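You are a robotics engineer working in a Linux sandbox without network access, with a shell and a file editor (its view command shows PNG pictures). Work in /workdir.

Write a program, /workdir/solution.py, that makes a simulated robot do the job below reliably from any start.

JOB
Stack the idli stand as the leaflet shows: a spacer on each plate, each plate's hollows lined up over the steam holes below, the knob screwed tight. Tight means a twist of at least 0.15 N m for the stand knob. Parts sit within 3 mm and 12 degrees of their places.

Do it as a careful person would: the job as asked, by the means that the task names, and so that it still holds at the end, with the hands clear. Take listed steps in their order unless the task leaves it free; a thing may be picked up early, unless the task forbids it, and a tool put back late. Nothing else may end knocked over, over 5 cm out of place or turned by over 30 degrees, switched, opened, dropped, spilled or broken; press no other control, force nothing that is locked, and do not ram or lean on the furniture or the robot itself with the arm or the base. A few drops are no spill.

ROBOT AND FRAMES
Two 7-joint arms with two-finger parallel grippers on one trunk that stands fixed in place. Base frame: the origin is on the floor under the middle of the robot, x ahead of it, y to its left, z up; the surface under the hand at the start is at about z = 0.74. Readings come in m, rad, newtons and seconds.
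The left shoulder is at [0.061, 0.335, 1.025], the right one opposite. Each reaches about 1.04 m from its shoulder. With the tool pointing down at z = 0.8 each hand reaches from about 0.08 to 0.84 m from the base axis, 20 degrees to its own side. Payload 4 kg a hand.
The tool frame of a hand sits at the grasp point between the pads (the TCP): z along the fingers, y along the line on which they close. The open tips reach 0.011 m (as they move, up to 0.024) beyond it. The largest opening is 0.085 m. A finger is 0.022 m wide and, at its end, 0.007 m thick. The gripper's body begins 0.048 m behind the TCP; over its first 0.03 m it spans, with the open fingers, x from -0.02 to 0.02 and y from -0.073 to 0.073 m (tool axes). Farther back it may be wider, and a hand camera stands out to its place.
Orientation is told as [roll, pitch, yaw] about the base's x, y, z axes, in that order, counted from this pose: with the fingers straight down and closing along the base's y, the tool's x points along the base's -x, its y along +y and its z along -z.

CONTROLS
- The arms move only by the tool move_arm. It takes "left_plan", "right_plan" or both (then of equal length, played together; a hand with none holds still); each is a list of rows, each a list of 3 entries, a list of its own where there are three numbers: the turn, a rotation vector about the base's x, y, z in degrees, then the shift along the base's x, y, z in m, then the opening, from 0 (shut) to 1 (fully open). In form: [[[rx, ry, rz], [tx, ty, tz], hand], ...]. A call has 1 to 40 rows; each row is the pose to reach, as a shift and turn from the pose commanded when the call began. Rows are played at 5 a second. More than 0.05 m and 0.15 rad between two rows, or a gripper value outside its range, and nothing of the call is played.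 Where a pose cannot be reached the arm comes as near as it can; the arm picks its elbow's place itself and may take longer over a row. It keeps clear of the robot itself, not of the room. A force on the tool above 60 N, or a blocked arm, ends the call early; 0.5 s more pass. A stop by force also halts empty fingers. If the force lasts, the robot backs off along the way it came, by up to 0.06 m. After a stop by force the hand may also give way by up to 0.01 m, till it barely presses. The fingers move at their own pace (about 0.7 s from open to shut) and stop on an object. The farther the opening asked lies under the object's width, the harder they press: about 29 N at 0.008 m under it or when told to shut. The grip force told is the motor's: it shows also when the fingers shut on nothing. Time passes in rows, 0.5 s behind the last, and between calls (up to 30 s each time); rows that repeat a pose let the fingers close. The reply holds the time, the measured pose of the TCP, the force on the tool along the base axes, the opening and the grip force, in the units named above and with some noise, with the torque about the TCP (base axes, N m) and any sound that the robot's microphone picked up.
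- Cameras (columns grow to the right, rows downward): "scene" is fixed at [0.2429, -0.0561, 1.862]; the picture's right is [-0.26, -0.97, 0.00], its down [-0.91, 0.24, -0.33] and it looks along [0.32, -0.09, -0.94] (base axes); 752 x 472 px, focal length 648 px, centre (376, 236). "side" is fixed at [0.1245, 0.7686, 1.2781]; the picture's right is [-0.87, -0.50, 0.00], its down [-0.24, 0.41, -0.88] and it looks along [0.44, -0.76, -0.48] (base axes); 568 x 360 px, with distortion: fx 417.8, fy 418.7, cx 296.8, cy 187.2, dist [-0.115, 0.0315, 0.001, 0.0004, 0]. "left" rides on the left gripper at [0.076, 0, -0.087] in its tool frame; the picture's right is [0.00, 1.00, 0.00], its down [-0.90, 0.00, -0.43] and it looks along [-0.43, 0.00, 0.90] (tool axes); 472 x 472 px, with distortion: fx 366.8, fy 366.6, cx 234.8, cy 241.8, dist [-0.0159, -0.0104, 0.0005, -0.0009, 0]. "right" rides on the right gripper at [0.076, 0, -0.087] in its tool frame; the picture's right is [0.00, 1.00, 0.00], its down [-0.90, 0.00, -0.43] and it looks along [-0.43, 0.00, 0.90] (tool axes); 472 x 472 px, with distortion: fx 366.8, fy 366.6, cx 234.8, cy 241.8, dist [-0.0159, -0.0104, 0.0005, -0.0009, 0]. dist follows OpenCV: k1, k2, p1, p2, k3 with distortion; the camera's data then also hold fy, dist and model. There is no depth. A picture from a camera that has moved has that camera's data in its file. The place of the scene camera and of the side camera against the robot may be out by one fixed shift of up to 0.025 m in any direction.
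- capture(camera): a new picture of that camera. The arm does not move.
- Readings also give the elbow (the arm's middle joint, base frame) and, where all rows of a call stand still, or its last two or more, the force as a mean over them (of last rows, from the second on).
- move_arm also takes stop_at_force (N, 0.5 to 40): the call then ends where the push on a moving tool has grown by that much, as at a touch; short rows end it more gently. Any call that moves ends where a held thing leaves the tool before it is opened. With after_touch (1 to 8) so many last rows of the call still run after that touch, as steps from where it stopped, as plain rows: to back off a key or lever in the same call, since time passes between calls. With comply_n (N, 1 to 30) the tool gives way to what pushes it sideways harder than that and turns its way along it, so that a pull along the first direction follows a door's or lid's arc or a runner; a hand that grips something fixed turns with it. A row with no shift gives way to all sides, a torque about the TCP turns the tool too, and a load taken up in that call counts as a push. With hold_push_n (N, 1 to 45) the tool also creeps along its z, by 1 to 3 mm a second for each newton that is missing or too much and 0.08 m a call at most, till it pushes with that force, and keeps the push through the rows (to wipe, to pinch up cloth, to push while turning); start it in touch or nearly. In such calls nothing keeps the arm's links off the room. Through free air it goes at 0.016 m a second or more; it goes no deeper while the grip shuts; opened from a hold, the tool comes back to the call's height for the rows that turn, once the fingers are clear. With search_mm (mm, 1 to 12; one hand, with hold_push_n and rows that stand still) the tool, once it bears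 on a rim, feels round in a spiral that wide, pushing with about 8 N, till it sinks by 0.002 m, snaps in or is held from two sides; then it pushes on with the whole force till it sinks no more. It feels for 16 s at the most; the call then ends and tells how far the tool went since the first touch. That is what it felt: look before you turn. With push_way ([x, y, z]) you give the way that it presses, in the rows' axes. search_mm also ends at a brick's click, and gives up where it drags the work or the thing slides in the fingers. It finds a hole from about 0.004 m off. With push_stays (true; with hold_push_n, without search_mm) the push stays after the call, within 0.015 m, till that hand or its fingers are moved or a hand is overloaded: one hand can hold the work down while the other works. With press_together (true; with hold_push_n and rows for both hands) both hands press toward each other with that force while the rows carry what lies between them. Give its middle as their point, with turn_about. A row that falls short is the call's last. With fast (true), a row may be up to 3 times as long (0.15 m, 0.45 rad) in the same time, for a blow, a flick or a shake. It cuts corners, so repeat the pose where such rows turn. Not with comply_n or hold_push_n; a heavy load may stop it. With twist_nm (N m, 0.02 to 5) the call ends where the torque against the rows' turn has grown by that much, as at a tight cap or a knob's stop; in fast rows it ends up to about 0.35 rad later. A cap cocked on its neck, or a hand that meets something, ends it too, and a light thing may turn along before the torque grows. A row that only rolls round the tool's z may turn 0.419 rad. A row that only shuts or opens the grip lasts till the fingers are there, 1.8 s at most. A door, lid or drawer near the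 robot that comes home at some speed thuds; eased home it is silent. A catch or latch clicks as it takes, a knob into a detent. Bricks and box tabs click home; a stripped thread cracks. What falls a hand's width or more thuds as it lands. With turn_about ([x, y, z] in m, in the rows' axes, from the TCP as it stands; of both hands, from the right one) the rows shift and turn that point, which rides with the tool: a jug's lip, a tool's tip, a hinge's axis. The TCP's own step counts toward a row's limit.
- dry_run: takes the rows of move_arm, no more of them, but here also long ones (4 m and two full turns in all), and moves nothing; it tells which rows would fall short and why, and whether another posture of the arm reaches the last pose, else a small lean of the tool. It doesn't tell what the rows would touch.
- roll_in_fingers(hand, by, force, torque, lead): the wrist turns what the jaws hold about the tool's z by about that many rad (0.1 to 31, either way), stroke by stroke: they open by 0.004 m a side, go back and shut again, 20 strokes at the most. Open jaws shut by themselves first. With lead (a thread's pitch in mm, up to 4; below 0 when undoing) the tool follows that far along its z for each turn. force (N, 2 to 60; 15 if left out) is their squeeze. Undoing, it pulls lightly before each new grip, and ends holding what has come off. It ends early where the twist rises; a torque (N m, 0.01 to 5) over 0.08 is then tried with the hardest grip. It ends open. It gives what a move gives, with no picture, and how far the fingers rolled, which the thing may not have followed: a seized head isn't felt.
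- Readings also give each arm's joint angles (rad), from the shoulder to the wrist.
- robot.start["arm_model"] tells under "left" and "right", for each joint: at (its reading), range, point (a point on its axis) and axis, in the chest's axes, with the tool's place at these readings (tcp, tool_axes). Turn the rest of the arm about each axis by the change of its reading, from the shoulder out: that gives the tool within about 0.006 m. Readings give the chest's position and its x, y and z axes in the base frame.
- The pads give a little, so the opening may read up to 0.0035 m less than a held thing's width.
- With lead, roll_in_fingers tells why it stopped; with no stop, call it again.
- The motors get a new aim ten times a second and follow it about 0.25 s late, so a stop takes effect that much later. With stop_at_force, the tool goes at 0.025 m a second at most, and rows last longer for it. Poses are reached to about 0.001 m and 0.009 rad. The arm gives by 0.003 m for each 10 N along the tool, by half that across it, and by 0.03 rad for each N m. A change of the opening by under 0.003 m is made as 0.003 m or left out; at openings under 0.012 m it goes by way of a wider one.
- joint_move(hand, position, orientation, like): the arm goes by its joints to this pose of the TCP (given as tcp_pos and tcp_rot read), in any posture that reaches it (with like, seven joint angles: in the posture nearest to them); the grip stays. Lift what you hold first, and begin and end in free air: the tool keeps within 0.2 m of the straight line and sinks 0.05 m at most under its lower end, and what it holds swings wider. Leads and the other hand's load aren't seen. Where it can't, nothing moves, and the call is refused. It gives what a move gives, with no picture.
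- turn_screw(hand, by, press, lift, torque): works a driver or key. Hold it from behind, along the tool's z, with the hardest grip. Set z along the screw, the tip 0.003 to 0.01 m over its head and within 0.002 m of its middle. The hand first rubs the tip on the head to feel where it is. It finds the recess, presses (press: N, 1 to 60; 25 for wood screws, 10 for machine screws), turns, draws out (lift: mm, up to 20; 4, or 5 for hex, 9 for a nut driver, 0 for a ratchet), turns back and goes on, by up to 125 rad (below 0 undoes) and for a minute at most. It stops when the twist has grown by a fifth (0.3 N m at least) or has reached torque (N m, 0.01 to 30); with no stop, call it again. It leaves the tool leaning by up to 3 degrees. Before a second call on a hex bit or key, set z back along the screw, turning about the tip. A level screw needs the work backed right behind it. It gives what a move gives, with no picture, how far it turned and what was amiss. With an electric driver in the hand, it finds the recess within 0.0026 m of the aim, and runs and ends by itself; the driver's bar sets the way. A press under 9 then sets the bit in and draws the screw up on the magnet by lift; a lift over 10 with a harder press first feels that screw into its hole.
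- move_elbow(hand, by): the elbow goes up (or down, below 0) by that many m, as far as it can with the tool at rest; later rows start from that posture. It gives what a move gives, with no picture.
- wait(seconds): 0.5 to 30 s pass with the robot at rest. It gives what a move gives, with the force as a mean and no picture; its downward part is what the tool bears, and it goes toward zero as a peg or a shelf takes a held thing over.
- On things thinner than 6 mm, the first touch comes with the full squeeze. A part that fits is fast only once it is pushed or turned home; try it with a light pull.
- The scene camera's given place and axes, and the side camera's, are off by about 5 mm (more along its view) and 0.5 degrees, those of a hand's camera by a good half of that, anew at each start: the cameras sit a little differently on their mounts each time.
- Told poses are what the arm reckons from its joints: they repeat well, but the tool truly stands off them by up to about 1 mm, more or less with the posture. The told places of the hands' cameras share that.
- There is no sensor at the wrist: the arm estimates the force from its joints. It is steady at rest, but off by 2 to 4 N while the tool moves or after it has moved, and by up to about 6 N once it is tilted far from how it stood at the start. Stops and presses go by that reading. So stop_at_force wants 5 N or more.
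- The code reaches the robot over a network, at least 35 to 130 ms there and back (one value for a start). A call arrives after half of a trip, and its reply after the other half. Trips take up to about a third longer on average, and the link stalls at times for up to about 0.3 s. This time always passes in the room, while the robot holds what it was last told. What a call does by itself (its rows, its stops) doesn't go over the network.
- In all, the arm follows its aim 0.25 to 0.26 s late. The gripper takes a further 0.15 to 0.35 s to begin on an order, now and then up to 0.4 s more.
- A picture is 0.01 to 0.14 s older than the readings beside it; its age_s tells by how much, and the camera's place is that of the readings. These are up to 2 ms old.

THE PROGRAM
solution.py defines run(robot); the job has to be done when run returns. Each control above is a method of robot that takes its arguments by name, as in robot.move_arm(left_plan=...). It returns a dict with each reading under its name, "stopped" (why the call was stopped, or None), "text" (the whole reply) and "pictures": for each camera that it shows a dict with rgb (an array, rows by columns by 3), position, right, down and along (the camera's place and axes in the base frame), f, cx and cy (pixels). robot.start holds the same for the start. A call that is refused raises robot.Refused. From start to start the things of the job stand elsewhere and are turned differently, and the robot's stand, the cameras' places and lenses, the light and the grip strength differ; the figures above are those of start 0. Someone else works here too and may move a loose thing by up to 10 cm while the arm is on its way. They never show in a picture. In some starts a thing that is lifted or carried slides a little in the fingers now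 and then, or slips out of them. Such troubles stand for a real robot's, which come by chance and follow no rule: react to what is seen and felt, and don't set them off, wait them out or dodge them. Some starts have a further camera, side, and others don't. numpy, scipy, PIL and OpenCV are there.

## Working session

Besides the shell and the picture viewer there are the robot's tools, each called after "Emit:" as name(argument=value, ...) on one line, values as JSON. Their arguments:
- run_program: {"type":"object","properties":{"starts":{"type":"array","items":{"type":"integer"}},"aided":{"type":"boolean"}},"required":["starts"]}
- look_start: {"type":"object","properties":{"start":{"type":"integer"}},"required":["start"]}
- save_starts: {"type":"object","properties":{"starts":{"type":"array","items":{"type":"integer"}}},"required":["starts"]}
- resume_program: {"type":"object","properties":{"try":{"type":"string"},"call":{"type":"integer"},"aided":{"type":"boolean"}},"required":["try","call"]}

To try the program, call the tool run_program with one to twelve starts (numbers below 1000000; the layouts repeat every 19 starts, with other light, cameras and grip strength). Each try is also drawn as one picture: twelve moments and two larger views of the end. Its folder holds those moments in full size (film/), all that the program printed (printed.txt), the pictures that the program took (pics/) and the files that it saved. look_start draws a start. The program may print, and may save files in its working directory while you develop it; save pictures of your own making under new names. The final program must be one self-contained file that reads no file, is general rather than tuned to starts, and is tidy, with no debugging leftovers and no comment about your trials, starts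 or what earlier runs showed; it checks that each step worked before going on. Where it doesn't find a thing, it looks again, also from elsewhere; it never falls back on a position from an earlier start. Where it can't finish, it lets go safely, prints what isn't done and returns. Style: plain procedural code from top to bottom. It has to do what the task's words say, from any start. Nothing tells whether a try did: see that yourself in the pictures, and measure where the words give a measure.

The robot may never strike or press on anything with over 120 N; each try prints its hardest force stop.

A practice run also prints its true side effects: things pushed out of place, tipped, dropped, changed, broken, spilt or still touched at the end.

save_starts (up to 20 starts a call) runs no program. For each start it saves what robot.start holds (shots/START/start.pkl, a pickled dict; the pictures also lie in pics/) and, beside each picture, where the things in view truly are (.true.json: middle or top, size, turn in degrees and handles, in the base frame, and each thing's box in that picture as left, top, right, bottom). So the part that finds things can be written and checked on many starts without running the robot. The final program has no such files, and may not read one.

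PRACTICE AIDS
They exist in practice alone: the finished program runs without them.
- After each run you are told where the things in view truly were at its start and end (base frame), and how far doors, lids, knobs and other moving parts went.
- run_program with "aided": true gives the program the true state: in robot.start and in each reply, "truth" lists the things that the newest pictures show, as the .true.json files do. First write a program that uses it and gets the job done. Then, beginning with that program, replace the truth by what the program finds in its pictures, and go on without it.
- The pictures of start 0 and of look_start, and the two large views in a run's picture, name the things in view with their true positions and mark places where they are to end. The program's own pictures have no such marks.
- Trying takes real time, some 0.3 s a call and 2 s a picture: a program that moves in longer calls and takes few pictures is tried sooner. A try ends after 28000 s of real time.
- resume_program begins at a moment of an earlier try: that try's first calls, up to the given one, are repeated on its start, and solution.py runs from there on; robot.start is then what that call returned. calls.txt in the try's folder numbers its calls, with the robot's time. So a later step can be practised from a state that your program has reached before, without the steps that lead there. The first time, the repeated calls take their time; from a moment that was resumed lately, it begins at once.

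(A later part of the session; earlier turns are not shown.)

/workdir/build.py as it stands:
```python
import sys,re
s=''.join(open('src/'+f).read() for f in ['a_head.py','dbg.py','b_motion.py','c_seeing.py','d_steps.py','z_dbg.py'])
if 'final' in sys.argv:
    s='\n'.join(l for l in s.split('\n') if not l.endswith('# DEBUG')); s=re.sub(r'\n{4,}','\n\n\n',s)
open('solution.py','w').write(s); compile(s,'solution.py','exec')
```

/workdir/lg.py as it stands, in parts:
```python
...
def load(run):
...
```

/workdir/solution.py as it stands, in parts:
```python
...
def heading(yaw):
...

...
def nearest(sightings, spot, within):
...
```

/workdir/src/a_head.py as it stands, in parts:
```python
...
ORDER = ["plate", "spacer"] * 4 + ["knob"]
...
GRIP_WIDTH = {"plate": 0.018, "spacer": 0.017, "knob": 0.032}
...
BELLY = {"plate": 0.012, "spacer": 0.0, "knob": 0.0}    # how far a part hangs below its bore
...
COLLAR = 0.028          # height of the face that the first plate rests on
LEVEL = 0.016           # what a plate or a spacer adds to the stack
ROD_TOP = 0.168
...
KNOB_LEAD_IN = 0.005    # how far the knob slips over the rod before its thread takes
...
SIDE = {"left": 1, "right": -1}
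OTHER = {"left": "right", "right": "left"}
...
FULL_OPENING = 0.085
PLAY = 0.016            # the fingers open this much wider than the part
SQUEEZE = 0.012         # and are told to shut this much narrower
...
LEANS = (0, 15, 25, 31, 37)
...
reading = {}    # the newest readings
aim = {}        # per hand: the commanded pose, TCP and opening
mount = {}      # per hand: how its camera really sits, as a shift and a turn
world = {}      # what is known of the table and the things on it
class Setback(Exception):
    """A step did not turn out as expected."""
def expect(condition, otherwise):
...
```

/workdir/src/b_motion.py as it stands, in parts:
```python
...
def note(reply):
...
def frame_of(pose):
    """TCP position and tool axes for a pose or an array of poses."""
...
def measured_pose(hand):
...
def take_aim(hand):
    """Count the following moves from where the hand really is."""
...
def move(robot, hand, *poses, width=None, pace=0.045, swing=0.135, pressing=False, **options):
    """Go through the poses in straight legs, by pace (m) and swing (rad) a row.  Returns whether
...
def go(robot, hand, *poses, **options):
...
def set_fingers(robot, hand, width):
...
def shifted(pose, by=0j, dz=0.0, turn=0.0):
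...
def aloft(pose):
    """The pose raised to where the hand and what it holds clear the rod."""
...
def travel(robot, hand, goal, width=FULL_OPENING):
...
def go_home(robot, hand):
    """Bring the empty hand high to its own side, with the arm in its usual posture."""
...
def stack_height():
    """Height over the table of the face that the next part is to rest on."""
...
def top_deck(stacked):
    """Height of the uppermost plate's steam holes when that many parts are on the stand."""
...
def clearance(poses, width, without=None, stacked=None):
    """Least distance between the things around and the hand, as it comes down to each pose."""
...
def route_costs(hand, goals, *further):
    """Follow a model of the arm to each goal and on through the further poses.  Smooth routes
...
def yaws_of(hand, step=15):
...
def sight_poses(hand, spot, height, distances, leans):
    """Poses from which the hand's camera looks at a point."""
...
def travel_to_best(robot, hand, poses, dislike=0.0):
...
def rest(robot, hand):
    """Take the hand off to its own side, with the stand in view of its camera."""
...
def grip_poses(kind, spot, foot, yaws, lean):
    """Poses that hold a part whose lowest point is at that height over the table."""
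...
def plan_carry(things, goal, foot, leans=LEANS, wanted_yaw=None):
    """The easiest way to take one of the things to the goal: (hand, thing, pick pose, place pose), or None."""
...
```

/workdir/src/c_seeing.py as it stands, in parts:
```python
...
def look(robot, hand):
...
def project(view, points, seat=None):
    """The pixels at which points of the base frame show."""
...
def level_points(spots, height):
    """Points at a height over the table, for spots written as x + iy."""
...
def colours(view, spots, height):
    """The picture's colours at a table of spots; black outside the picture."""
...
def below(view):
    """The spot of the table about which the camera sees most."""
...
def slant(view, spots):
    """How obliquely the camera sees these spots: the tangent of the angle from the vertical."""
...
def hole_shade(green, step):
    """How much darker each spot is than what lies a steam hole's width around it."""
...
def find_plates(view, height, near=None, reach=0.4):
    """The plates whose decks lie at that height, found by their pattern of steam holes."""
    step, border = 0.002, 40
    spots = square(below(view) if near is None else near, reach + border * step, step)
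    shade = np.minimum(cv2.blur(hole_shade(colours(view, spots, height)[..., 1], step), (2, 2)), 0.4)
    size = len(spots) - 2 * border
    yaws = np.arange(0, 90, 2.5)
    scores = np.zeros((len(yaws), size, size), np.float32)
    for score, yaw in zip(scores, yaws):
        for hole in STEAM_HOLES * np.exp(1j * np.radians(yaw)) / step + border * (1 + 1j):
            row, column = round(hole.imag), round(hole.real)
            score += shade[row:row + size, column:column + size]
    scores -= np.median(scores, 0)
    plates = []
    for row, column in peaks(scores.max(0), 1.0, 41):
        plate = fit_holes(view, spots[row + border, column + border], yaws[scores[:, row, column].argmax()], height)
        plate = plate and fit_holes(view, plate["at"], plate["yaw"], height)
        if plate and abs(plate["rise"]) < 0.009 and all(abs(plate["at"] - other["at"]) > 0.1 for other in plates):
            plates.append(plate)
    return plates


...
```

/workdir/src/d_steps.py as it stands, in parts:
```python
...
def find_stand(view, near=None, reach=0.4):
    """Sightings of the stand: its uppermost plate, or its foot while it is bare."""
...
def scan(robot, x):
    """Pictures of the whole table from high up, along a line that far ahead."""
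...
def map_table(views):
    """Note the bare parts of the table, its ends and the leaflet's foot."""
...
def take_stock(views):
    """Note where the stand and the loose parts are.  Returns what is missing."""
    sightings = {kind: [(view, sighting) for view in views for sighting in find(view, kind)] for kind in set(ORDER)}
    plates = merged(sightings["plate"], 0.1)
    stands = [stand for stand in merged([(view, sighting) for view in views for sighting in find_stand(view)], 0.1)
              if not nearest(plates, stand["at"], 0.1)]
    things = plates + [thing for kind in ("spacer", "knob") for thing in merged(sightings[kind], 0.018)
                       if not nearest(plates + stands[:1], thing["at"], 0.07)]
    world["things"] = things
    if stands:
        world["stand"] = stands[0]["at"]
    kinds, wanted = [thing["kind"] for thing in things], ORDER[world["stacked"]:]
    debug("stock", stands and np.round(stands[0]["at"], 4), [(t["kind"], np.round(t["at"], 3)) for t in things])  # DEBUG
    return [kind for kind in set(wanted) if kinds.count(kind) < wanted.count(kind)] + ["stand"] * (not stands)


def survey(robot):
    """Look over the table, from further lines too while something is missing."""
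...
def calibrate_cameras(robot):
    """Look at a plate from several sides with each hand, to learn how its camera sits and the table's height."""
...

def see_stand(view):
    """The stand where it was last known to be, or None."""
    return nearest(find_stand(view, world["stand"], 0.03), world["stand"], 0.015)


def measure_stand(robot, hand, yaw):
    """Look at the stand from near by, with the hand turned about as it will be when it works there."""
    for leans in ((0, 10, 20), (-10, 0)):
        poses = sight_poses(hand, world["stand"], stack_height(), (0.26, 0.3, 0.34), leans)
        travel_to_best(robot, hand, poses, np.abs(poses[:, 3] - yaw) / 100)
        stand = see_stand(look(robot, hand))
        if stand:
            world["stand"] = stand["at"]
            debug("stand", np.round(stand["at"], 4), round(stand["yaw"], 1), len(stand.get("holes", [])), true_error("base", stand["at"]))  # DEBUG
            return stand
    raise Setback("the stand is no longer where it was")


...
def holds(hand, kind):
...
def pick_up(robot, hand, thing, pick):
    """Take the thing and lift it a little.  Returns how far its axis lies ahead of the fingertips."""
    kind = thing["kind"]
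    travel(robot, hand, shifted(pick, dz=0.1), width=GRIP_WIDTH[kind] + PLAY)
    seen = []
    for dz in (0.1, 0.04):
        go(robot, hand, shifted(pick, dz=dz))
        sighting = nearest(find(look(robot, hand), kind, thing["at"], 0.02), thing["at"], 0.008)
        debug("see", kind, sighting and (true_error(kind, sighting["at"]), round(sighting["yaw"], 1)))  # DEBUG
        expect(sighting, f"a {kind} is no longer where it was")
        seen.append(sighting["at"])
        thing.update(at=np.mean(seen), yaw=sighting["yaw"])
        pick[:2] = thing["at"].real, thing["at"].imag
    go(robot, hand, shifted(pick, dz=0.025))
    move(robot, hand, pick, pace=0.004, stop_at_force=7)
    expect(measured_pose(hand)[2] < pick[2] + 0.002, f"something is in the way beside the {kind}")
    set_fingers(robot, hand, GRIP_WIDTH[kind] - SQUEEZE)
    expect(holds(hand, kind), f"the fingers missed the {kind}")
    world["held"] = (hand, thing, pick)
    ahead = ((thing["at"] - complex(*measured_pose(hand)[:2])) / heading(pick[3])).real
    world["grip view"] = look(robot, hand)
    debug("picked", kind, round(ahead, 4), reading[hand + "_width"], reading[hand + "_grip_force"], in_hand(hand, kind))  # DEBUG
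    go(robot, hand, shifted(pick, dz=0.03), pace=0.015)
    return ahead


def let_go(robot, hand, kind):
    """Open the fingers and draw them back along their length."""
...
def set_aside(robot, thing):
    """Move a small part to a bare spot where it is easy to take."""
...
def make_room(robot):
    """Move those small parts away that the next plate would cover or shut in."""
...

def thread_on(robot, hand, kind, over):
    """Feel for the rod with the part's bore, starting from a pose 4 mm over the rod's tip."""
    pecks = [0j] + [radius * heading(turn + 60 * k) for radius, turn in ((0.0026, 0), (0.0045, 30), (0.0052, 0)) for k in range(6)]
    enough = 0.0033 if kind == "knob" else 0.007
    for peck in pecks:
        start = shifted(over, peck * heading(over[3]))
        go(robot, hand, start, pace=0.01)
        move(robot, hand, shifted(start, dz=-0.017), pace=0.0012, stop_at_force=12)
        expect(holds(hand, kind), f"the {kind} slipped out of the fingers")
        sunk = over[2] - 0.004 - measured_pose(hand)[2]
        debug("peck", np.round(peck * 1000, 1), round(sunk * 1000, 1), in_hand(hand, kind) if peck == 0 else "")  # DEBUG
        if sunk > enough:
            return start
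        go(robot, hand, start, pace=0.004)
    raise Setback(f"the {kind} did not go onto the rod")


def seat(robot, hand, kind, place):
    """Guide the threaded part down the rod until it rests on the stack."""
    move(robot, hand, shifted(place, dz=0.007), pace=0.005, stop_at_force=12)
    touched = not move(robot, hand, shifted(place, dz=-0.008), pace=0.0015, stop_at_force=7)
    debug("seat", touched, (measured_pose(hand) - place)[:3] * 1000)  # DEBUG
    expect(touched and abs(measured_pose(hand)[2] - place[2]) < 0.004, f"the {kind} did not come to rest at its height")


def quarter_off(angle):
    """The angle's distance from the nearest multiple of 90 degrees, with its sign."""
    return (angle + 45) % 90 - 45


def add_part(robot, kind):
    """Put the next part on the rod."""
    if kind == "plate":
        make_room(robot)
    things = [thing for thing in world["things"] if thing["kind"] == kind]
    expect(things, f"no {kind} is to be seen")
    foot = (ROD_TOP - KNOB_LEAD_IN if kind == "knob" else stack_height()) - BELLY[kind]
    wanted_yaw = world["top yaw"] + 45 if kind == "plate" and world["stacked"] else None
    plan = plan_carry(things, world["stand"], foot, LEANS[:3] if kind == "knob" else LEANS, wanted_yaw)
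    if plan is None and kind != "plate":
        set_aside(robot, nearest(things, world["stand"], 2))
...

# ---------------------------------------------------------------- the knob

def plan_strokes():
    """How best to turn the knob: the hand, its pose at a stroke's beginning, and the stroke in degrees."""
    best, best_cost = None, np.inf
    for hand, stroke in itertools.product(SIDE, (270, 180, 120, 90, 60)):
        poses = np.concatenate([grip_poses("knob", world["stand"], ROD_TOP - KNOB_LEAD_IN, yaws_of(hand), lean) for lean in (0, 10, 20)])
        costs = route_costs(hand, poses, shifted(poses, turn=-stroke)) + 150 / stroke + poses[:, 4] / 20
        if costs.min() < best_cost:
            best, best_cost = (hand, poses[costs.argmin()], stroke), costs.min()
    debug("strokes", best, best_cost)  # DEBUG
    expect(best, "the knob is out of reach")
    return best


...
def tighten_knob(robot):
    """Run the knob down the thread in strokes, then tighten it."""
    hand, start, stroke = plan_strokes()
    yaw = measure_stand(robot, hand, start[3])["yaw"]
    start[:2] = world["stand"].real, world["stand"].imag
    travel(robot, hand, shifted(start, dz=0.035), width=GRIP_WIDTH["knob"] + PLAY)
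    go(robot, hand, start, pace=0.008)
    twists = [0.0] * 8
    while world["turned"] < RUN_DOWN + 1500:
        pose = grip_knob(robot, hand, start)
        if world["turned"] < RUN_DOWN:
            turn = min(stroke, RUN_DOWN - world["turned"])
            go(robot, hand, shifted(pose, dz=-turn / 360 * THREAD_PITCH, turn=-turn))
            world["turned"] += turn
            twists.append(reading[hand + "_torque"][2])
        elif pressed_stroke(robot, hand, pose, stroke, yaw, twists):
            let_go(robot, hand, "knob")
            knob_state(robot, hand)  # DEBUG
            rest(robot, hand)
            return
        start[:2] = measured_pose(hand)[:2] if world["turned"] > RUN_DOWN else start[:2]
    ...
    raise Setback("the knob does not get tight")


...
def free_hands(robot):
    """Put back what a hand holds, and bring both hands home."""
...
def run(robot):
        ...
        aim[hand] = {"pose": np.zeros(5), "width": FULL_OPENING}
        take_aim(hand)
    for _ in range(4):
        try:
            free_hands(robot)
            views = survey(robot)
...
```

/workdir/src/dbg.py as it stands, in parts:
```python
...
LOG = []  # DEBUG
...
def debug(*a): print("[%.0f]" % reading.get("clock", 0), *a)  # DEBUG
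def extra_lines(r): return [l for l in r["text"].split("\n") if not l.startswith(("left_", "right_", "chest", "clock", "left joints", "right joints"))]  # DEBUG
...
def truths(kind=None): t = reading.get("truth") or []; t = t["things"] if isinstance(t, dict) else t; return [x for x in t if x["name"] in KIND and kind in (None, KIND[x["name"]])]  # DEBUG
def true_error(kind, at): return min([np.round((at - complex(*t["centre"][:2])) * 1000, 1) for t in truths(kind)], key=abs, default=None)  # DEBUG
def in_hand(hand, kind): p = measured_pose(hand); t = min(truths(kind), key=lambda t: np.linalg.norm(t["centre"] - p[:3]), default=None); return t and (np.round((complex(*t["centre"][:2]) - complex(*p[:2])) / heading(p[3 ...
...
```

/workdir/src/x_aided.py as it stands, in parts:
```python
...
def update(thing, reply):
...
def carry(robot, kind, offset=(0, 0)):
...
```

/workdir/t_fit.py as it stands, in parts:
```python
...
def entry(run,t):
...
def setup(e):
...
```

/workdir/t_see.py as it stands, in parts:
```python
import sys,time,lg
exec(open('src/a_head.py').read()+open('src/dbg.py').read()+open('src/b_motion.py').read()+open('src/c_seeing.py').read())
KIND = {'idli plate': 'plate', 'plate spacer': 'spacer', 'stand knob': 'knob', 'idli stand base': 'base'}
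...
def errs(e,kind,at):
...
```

View /workdir/v/m.png

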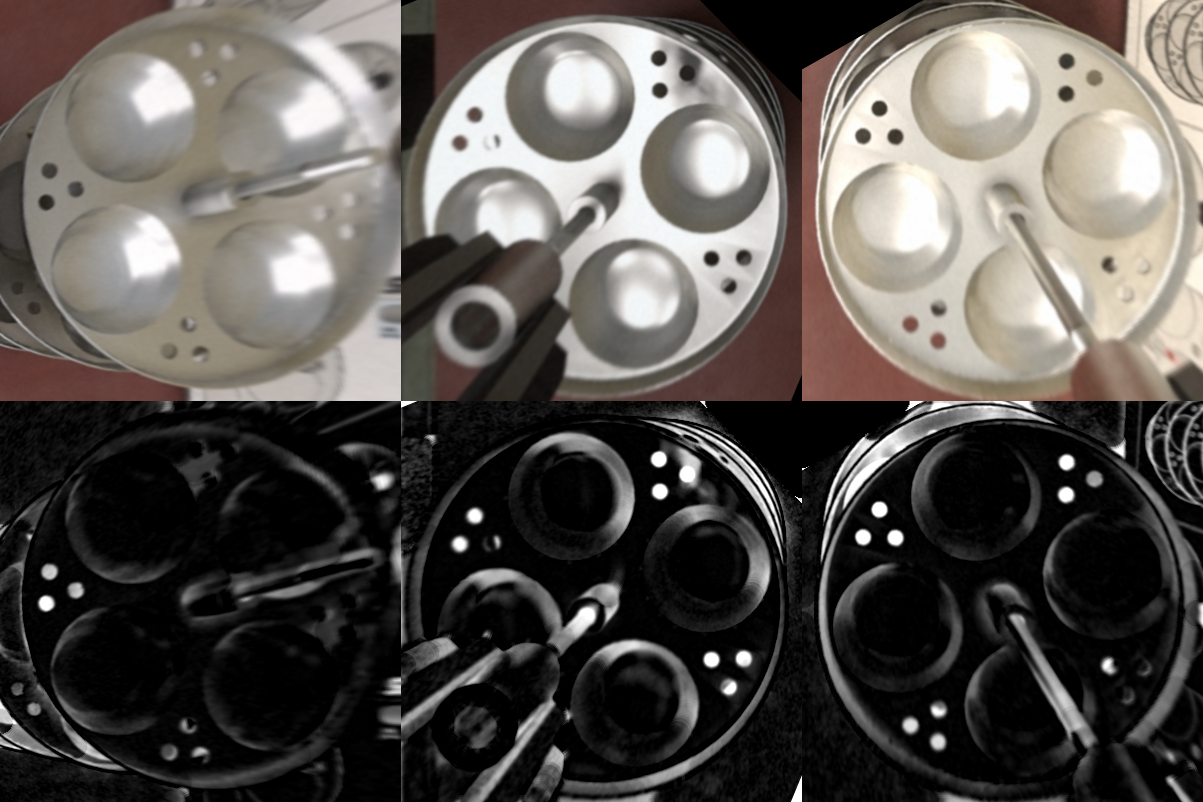

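```bash
cd /workdir && cat > t_fit2.py <<'EOF'
from t_fit import *
for run,t in (('016_start10',535),('016_start12',334)):
    e=entry(run,t); v=setup(e); h=S.top_deck(e['stacked'])
    old=S.fit_holes
    def fh(view,at,yaw,height):
        r=old(view,at,yaw,height); print(' try',np.round((at-e['stand'])*1000,1),yaw,r and (len(r['holes']),r['rise'])); return r
    S.fit_holes=fh
    print(run,[ (t['yaw']%90,t['centre']) for t in (e['truth']['things'] if isinstance(e['truth'],dict) else e['truth']) if 'idli plate' in t['name']])
    S.find_plates(v,h,e['stand'],0.03); S.fit_holes=old
EOF
python t_fit2.py
```

```text
016_start10 [(73.0, [0.473, -0.013, 0.802]), (27.0, [0.473, -0.012, 0.77]), (27.0, [0.473, -0.013, 0.834]), (73.0, [0.473, -0.013, 0.866])]
 try (4+2j) 72.5 None
016_start12 [(31.0, [0.718, -0.042, 0.802]), (75.0, [0.718, -0.042, 0.77]), (28.0, [0.529, 0.326, 0.754]), (76.0, [0.718, -0.041, 0.834])]
 try (2+4j) 75.0 None
```

```bash
cd /workdir && cat > t_reg.py <<'EOF'
import pickle,cv2,numpy as np,glob,sys,time
import solution as S
from t_fit import setup
def things(e):
    t=e['truth']; return (t['things'] if isinstance(t,dict) else t) or []
tot=hit=0; errs=[]; miss=[]; false=[]; t0=time.time()
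for f in sorted(sum((glob.glob(f'runs/{p}*/log.pkl') for p in sys.argv[1:]),[])):
    for k,e in enumerate(pickle.load(open(f,'rb'))):
        if e['colour'] is None or not np.any(e['mount'][e['hand']]) or e['stand'] is None: continue
        v=setup(e); P=[t for t in things(e) if t['name']=='idli plate']
        on=[t for t in P if abs(complex(*t['centre'][:2])-e['stand'])<0.02 and t['centre'][2]<0.88]
        tg=[t for t in P if t['centre'][2]<0.76]+sorted(on,key=lambda t:t['centre'][2])[-1:]
        for t in tg:
            at=complex(*t['centre'][:2]); h=t['centre'][2]-0.754+S.DECK
            px=S.project(v,S.level_points(at+S.STEAM_HOLES*S.heading(t['yaw']),h))
            if ((px>5)&(px<467)).all(1).sum()<9 or S.slant(v,np.array(at))>1.6: continue
            r=S.nearest(S.find_plates(v,h,at+0.003,0.03),at,0.05); tot+=1
            if r: hit+=1; errs.append(abs(r['at']-at))
            else: miss.append((f[5:-8],k,e['tag'],round(float(S.slant(v,np.array(at))),1),round(h,3)))
print(tot,hit,np.percentile(errs,[50,90,99,100])*1000,round(time.time()-t0)); print(miss)
EOF
python t_reg.py 013 016
python - <<'EOF'
s=open('/workdir/src/c_seeing.py').read()
s=s.replace("""    shade = np.minimum(cv2.blur(hole_shade(colours(view, spots, height)[..., 1], step), (2, 2)), 0.4)
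""","""    shade = np.minimum(hole_shade(colours(view, spots, height)[..., 1], step), 0.4)
    shade = np.maximum(1.6 * (cv2.GaussianBlur(shade, (0, 0), 1) - cv2.GaussianBlur(shade, (0, 0), 2.5)), 0)
""")
open('/workdir/src/c_seeing.py','w').write(s)
EOF
python build.py; python t_reg.py 013 016
```

```text
572 532 [0.8334 2.8366 5.7117 5.9636] 24
[('013_start3', 22, 'add_part', 1.2, 0.014), ('013_start3', 70, 'add_part', 0.3, 0.094), ('016_start0', 17, 'add_part', 1.3, 0.014), ('016_start0', 35, 'add_part', 1.3, 0.014), ('016_start0', 42, 'add_part', 1.4, 0.014), ('016_start0', 45, 'pick_up', 1.2, 0.014), ('016_start0', 47, 'add_part', 0.4, 0.03), ('016_start0', 59, 'add_part', 0.4, 0.062), ('016_start0', 71, 'add_part', 0.3, 0.094), ('016_start0', 73, 'pick_up', 1.6, 0.126), ('016_start0', 76, 'add_part', 0.8, 0.126), ('016_start0', 85, 'pick_up', 1.6, 0.126), ('016_start0', 88, 'add_part', 0.8, 0.126), ('016_start0', 97, 'pick_up', 1.6, 0.126), ('016_start0', 100, 'add_part', 0.8, 0.126), ('016_start10', 32, 'add_part', 1.5, 0.014), ('016_start10', 62, 'add_part', 0.4, 0.062), ('016_start10', 68, 'pick_up', 1.1, 0.094), ('016_start10', 77, 'add_part', 0.2, 0.094), ('016_start10', 95, 'pick_up', 1.3, 0.126), ('016_start12', 22, 'add_part', 1.3, 0.014), ('016_start12', 34, 'add_part', 0.4, 0.03), ('016_start12', 44, 'pick_up', 1.2, 0.014), ('016_start12', 46, 'add_part', 0.4, 0.062), ('016_start12', 65, 'add_part', 1.6, 0.014), ('016_start12', 81, 'scan', 1.1, 0.126), ('016_start12', 85, 'scan', 0.9, 0.126), ('016_start12', 89, 'scan', 1.1, 0.126), ('016_start12', 93, 'scan', 0.9, 0.126), ('016_start7', 25, 'add_part', 1.3, 0.014), ('016_start7', 32, 'add_part', 1.5, 0.014), ('016_start7', 44, 'add_part', 1.5, 0.014), ('016_start7', 73, 'add_part', 0.3, 0.094), ('016_start8',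 16, 'measure_stand', 1.3, 0.014), ('016_start8', 22, 'add_part', 1.3, 0.014), ('016_start8', 32, 'add_part', 1.5, 0.014), ('016_start8', 49, 'add_part', 0.4, 0.062), ('016_start8', 61, 'add_part', 0.3, 0.094), ('016_start8', 88, 'pressed_stroke', 0.3, 0.126), ('016_start8', 89, 'pressed_stroke', 0.3, 0.126)]
572 541 [0.834  2.8404 5.6971 5.9615] 25
[('013_start3', 22, 'add_part', 1.2, 0.014), ('013_start3', 70, 'add_part', 0.3, 0.094), ('016_start0', 35, 'add_part', 1.3, 0.014), ('016_start0', 47, 'add_part', 0.4, 0.03), ('016_start0', 59, 'add_part', 0.4, 0.062), ('016_start0', 71, 'add_part', 0.3, 0.094), ('016_start0', 73, 'pick_up', 1.6, 0.126), ('016_start0', 76, 'add_part', 0.8, 0.126), ('016_start0', 85, 'pick_up', 1.6, 0.126), ('016_start0', 88, 'add_part', 0.8, 0.126), ('016_start0', 97, 'pick_up', 1.6, 0.126), ('016_start0', 100, 'add_part', 0.8, 0.126), ('016_start10', 32, 'add_part', 1.5, 0.014), ('016_start10', 62, 'add_part', 0.4, 0.062), ('016_start10', 68, 'pick_up', 1.1, 0.094), ('016_start10', 77, 'add_part', 0.2, 0.094), ('016_start10', 95, 'pick_up', 1.3, 0.126), ('016_start12', 22, 'add_part', 1.3, 0.014), ('016_start12', 34, 'add_part', 0.4, 0.03), ('016_start12', 46, 'add_part', 0.4, 0.062), ('016_start12', 65, 'add_part', 1.6, 0.014), ('016_start12', 81, 'scan', 1.1, 0.126), ('016_start12', 85, 'scan', 0.9, 0.126), ('016_start12', 89, 'scan', 1.1, 0.126), ('016_start12', 93, 'scan', 0.9, 0.126), ('016_start7', 25, 'add_part', 1.3, 0.014), ('016_start7', 73, 'add_part', 0.3, 0.094), ('016_start8', 22, 'add_part', 1.3, 0.014), ('016_start8', 32, 'add_part', 1.5, 0.014), ('016_start8', 49, 'add_part', 0.4, 0.062), ('016_start8', 61, 'add_part', 0.3, 0.094)]
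```

```bash
cd /workdir && python - <<'EOF'
s=open('src/d_steps.py').read()

# ---- pick_up
s=s.replace('''    world["grip view"] = look(robot, hand)
''','''    look(robot, hand) if SPY else 0  # DEBUG
''')

i=s.index('def thread_on('); j=s.index('# ---------------------------------------------------------------- the knob')
s=s[:i]+'''def thread_on(robot, hand, kind, over):
    """Feel for the rod with the part's bore, starting from a pose 4 mm over the rod's tip.
    Returns the pose from which the part sank clearly deeper than where it met the tip."""
    rings = [radius * heading(turn + 60 * k) for radius, turn in ((0.0026, 0), (0.0045, 30), (0.0052, 0)) for k in range(6)]
    depths = [0.0]
    for peck in [0j, rings[0], 0j] + rings[1:]:
        start = shifted(over, peck * heading(over[3]))
        go(robot, hand, start, pace=0.01)
        move(robot, hand, shifted(start, dz=-0.017), pace=0.0012, stop_at_force=11)
        depth = over[2] - 0.004 - measured_pose(hand)[2]
        debug("peck", np.round(peck * 1000, 1), round(depth * 1000, 1), in_hand(hand, kind) if peck == 0 else "")  # DEBUG
        if depth - min(depths[-3:]) > (0.0029 if kind == "knob" else 0.008):
            return start
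        depths.append(depth)
        go(robot, hand, start, pace=0.004)
    raise Setback(f"the {kind} did not go onto the rod")


def seat(robot, hand, kind, place):
    """Guide the threaded part down the rod until it rests on the stack."""
    move(robot, hand, shifted(place, dz=0.007), pace=0.005, stop_at_force=12)
    touched = not move(robot, hand, shifted(place, dz=-0.008), pace=0.0015, stop_at_force=7)
    debug("seat", touched, (measured_pose(hand) - place)[:3] * 1000)  # DEBUG
    expect(touched and -0.005 < measured_pose(hand)[2] - place[2] < 0.009, f"the {kind} did not come to rest at its height")


def quarter_off(angle):
    """The angle's distance from the nearest multiple of 90 degrees, with its sign."""
    return (angle + 45) % 90 - 45


def foot_on_rod(kind, stacked):
    """Height of a part's lowest point when it sits on that many others."""
    return (ROD_TOP - KNOB_LEAD_IN if kind == "knob" else COLLAR + LEVEL * stacked) - BELLY[kind]


def grip_on_rod(robot, level, turn=0.0):
    """Shut the fingers where the part of that level sits on the rod, in a way that lets them turn it.
    Returns the hand and whether the part is there."""
    kind, width = ORDER[level], GRIP_WIDTH[ORDER[level]] + PLAY
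    options = []
    for hand in SIDE:
        poses = np.concatenate([grip_poses(kind, world["stand"], foot_on_rod(kind, level), yaws_of(hand), lean) for lean in LEANS])
        gaps = np.minimum(clearance(poses, width), clearance(shifted(poses, turn=turn), width))
        costs = route_costs(hand, poses, shifted(poses, turn=turn)) + np.where(gaps > 0.005, 0, np.inf)
        options.append((costs.min(), hand, poses[costs.argmin()]))
    cost, hand, pose = min(options, key=lambda option: option[0])
    expect(np.isfinite(cost), "the rod is out of reach")
    measure_stand(robot, hand, pose[3])
    pose[:2] = world["stand"].real, world["stand"].imag
    travel(robot, hand, aloft(pose), width=width)
    move(robot, hand, pose, pace=0.005, stop_at_force=7)
    set_fingers(robot, hand, GRIP_WIDTH[kind] - SQUEEZE)
    return hand, holds(hand, kind)


def line_up_plate(robot):
    """Turn the uppermost plate until its hollows lie over the steam holes below."""
    for _ in range(3):
        turn = quarter_off(world["wanted yaw"] - world["top yaw"])
        debug("yaw off", round(turn, 1))  # DEBUG
        if abs(turn) < 4:
            return
        hand, gripped = grip_on_rod(robot, world["stacked"] - 1, turn)
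        expect(gripped, "the fingers missed the plate on the rod")
        pose = aim[hand]["pose"]
        go(robot, hand, shifted(pose, dz=0.003), shifted(pose, dz=0.003, turn=turn), shifted(pose, turn=turn), swing=0.06)
        let_go(robot, hand, "plate")
        measure_stand(robot, hand, pose[3])
        rest(robot, hand)
    raise Setback("the plate does not stay lined up")


def add_part(robot, kind):
    """Put the next part on the rod."""
    if kind == "plate":
        make_room(robot)
    elif kind == "spacer" and world["stacked"] > 1:
        line_up_plate(robot)
    things = [thing for thing in world["things"] if thing["kind"] == kind]
    expect(things, f"no {kind} is to be seen")
    foot = foot_on_rod(kind, world["stacked"])
    keyed = kind == "plate" and world["stacked"] > 0
    plan = plan_carry(things, world["stand"], foot, LEANS[:3] if kind == "knob" else LEANS, world["top yaw"] + 45 if keyed else None)
    if plan is None:
        set_aside(robot, nearest(things, world["stand"], 2))
        return
    hand, thing, pick, place = plan

    measure_stand(robot, hand, place[3])
    watched = see_stand(look(robot, OTHER[hand]))
    ahead = pick_up(robot, hand, thing, pick)
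    if keyed:
        world["wanted yaw"] = world["top yaw"] + 45
        place[3] += quarter_off(world["wanted yaw"] - thing["yaw"] - place[3] + pick[3])
    place = shifted(place, world["stand"] - ahead * heading(place[3]) - complex(*place[:2]))
    over = shifted(place, dz=ROD_TOP + 0.004 - foot - BELLY[kind])
    carry(robot, hand, aloft(pick), aloft(over))  # DEBUG
    look(robot, hand) if SPY else 0  # DEBUG
    debug("carried", in_hand(hand, kind))  # DEBUG
    go(robot, hand, aloft(pick), aloft(over)) if 0 else 0  # FINAL
    move(robot, hand, over, pace=0.005, stop_at_force=11)
    stand = see_stand(look(robot, OTHER[hand]), 0.11)
    debug("watch", watched and stand and np.round((stand["at"] - watched["at"]) * 1000, 1), bool(watched))  # DEBUG
    expect(not (watched and stand) or abs(stand["at"] - watched["at"]) < 0.005, "the stand is no longer where it was")
    place[:2] = thread_on(robot, hand, kind, over)[:2]
    if kind != "knob":
        seat(robot, hand, kind, place)
    let_go(robot, hand, kind)
    world["things"] = [other for other in world["things"] if other is not thing]
    world["stacked"] += 1
    if kind == "plate":
        measure_stand(robot, hand, place[3])
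    rest(robot, hand)


'''+s[j:]
s=s.replace('''    carry(robot, hand, aloft(pick), aloft(over))  # DEBUG
''','''    drop_test(robot, hand, kind, aloft(pick), aloft(over))  # DEBUG
    go(robot, hand, aloft(pick), aloft(over))
''').replace('''    go(robot, hand, aloft(pick), aloft(over)) if 0 else 0  # FINAL
''','')
s=s.replace('''def see_stand(view):
    """The stand where it was last known to be, or None."""
    return nearest(find_stand(view, world["stand"], 0.03), world["stand"], 0.015)
''','''def see_stand(view, within=0.015):
    """The stand near where it was last known to be, or None."""
    return nearest(find_stand(view, world["stand"], within + 0.015), world["stand"], within)
''')
s=s.replace('''            world["stand"] = stand["at"]
            debug("stand", np.round(stand["at"], 4), round(stand["yaw"], 1), len(stand.get("holes", [])), true_error("base", stand["at"]))  # DEBUG
            return stand
''','''            world.update({"stand": stand["at"], "top yaw": stand["yaw"]})
            debug("stand", np.round(stand["at"], 4), round(stand["yaw"], 1), len(stand.get("holes", [])), true_error("base", stand["at"]))  # DEBUG
            return
''')
s=s.replace('''        world["stand"] = stands[0]["at"]
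''','''        world.update({"stand": stands[0]["at"], "top yaw": stands[0]["yaw"]})
''')
s=s.replace('''    yaw = measure_stand(robot, hand, start[3])["yaw"]
''','''    measure_stand(robot, hand, start[3])
    yaw = world["top yaw"]
''')
s=s.replace("for lean in (0, 10, 20)])\n        costs = route_costs(hand, poses, shifted(poses, turn=-stroke)) + 150 / stroke + poses[:, 4] / 20",
"for lean in (0, 10, -10, -20, -30)])\n        costs = route_costs(hand, poses, shifted(poses, turn=-stroke)) + 150 / stroke + np.abs(poses[:, 4]) / 20")
open('src/d_steps.py','w').write(s)

s=open('src/b_motion.py').read()
s=s.replace('''            take_aim(hand)
            return False
''','''            take_aim(hand)
            expect("left the tool" not in reply["text"], f"a part slipped out of the {hand} hand")
            return False
''')
open('src/b_motion.py','w').write(s)
s=open('src/dbg.py').read()
s+='''SPY = False  # DEBUG
def drop_test(robot, hand, kind, a, b): pass  # DEBUG
'''
open('src/dbg.py','w').write(s)
EOF
cat > src/x_drop.py <<'EOF'
import random
def drop_at(robot, hand, a, b, share):
    """carry from a to b and open the fingers on the way"""
    go(robot, hand, a)
    n = int(np.ceil(max((np.linalg.norm((b - a)[:3]) + 0.03 * np.radians(abs(b - a)[3])) / 0.045, np.radians(abs(b - a)[3]) / 0.135, 1)))
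    poses = np.array([a + (b - a) * k / n for k in range(1, n + 1)] + [b, b, b])
    tcps, axes = frame_of(poses)
    turns = Rotation.from_matrix(axes @ aim[hand]["axes"].T).as_rotvec(degrees=True)
    k0 = int(np.clip(round(share * n) - 1, 0, n))
    plan = [[t.tolist(), s.tolist(), (aim[hand]["width"] + (0.03 if k >= k0 else 0)) / FULL_OPENING] for k, (t, s) in enumerate(zip(turns, tcps - aim[hand]["tcp"]))]
    r = note(robot.move_arm(**{hand + "_plan": plan})); aim[hand]["width"] += 0.03
    take_aim(hand); world["held"] = None
    debug("dropped", k0, n, extra_lines(r))
    note(robot.wait(seconds=3))
def run(robot):
    note(robot.start)
    rnd = random.Random(int(reading["left_tcp_pos"][0] * 1e4))
    world.update(table=0.74, stacked=0, turned=0, held=None, tight=None, calibrated=False)
    for hand in SIDE:
        mount[hand] = np.zeros(6); aim[hand] = {"pose": np.zeros(5), "width": FULL_OPENING}; take_aim(hand)
    try:
        free_hands(robot); views = survey(robot); calibrate_cameras(robot); take_stock(views); map_table(views)
        for hand in SIDE: rest(robot, hand)
        for k in range(rnd.choice([1, 1, 3])): add_part(robot, ORDER[k])
        for kind in ["spacer", "spacer", "spacer", "knob", "plate"]:
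          try:
            things = [t for t in world["things"] if t["kind"] == kind]
            plan = plan_carry(things, world["stand"], foot_on_rod(kind, world["stacked"] + (kind == "plate")), LEANS[:3] if kind == "knob" else LEANS)
            if not plan: continue
            hand, thing, pick, place = plan
            world["things"] = [o for o in world["things"] if o is not thing]
            if kind == "plate":
                for h in SIDE: go_home(robot, h)
                scan(robot, 0.52); rest(robot, OTHER[hand])
            pick_up(robot, hand, thing, pick)
            drop_at(robot, hand, aloft(pick), aloft(place), rnd.uniform(0.2, 1.0) if kind != "plate" else rnd.uniform(0.4, 0.9))
            rest(robot, hand)
            before = [t["centre"] for t in robot.start["truth"]] if 0 else None
            note(robot.capture(camera="scene"))
            odd = [t for t in truths(kind) if not nearest(world["things"], complex(*t["centre"][:2]), 0.004) and tuple(t["centre"]) not in seen_odd and (abs(complex(*t["centre"][:2]) - world["stand"]) > 0.004 or t["centre"][2] > 0.74 + stack_height() - 0.005)]
            for t in odd:
                seen_odd.add(tuple(t["centre"]))
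                at = complex(*t["centre"][:2])
                debug("LANDED", kind, t["centre"], "tilt", t["tilt"], "yaw", t["yaw"], "from stand", round(abs(at - world["stand"]), 3))
                for leans in ((-25,), (-10, 0)):
                    travel_to_best(robot, hand, sight_poses(hand, at, t["centre"][2] - 0.74, (0.3, 0.34), leans)); close_up(robot, hand)
            if not odd: debug("LANDED", kind, "unseen")
            rest(robot, hand)
          except (Setback, robot.Refused) as e:
            debug("setback", e); free_hands(robot)
        for h in SIDE: go_home(robot, h)
        scan(robot, 0.52)
    finally:
        pickle.dump(LOG, open("log.pkl", "wb"))
seen_odd = set()
def close_up(robot, hand): look(robot, hand)
EOF
python build.py; cat src/a_head.py src/dbg.py src/b_motion.py src/c_seeing.py src/d_steps.py src/x_drop.py > solution.py; python -c "import solution"
```

```text
(no output)
```

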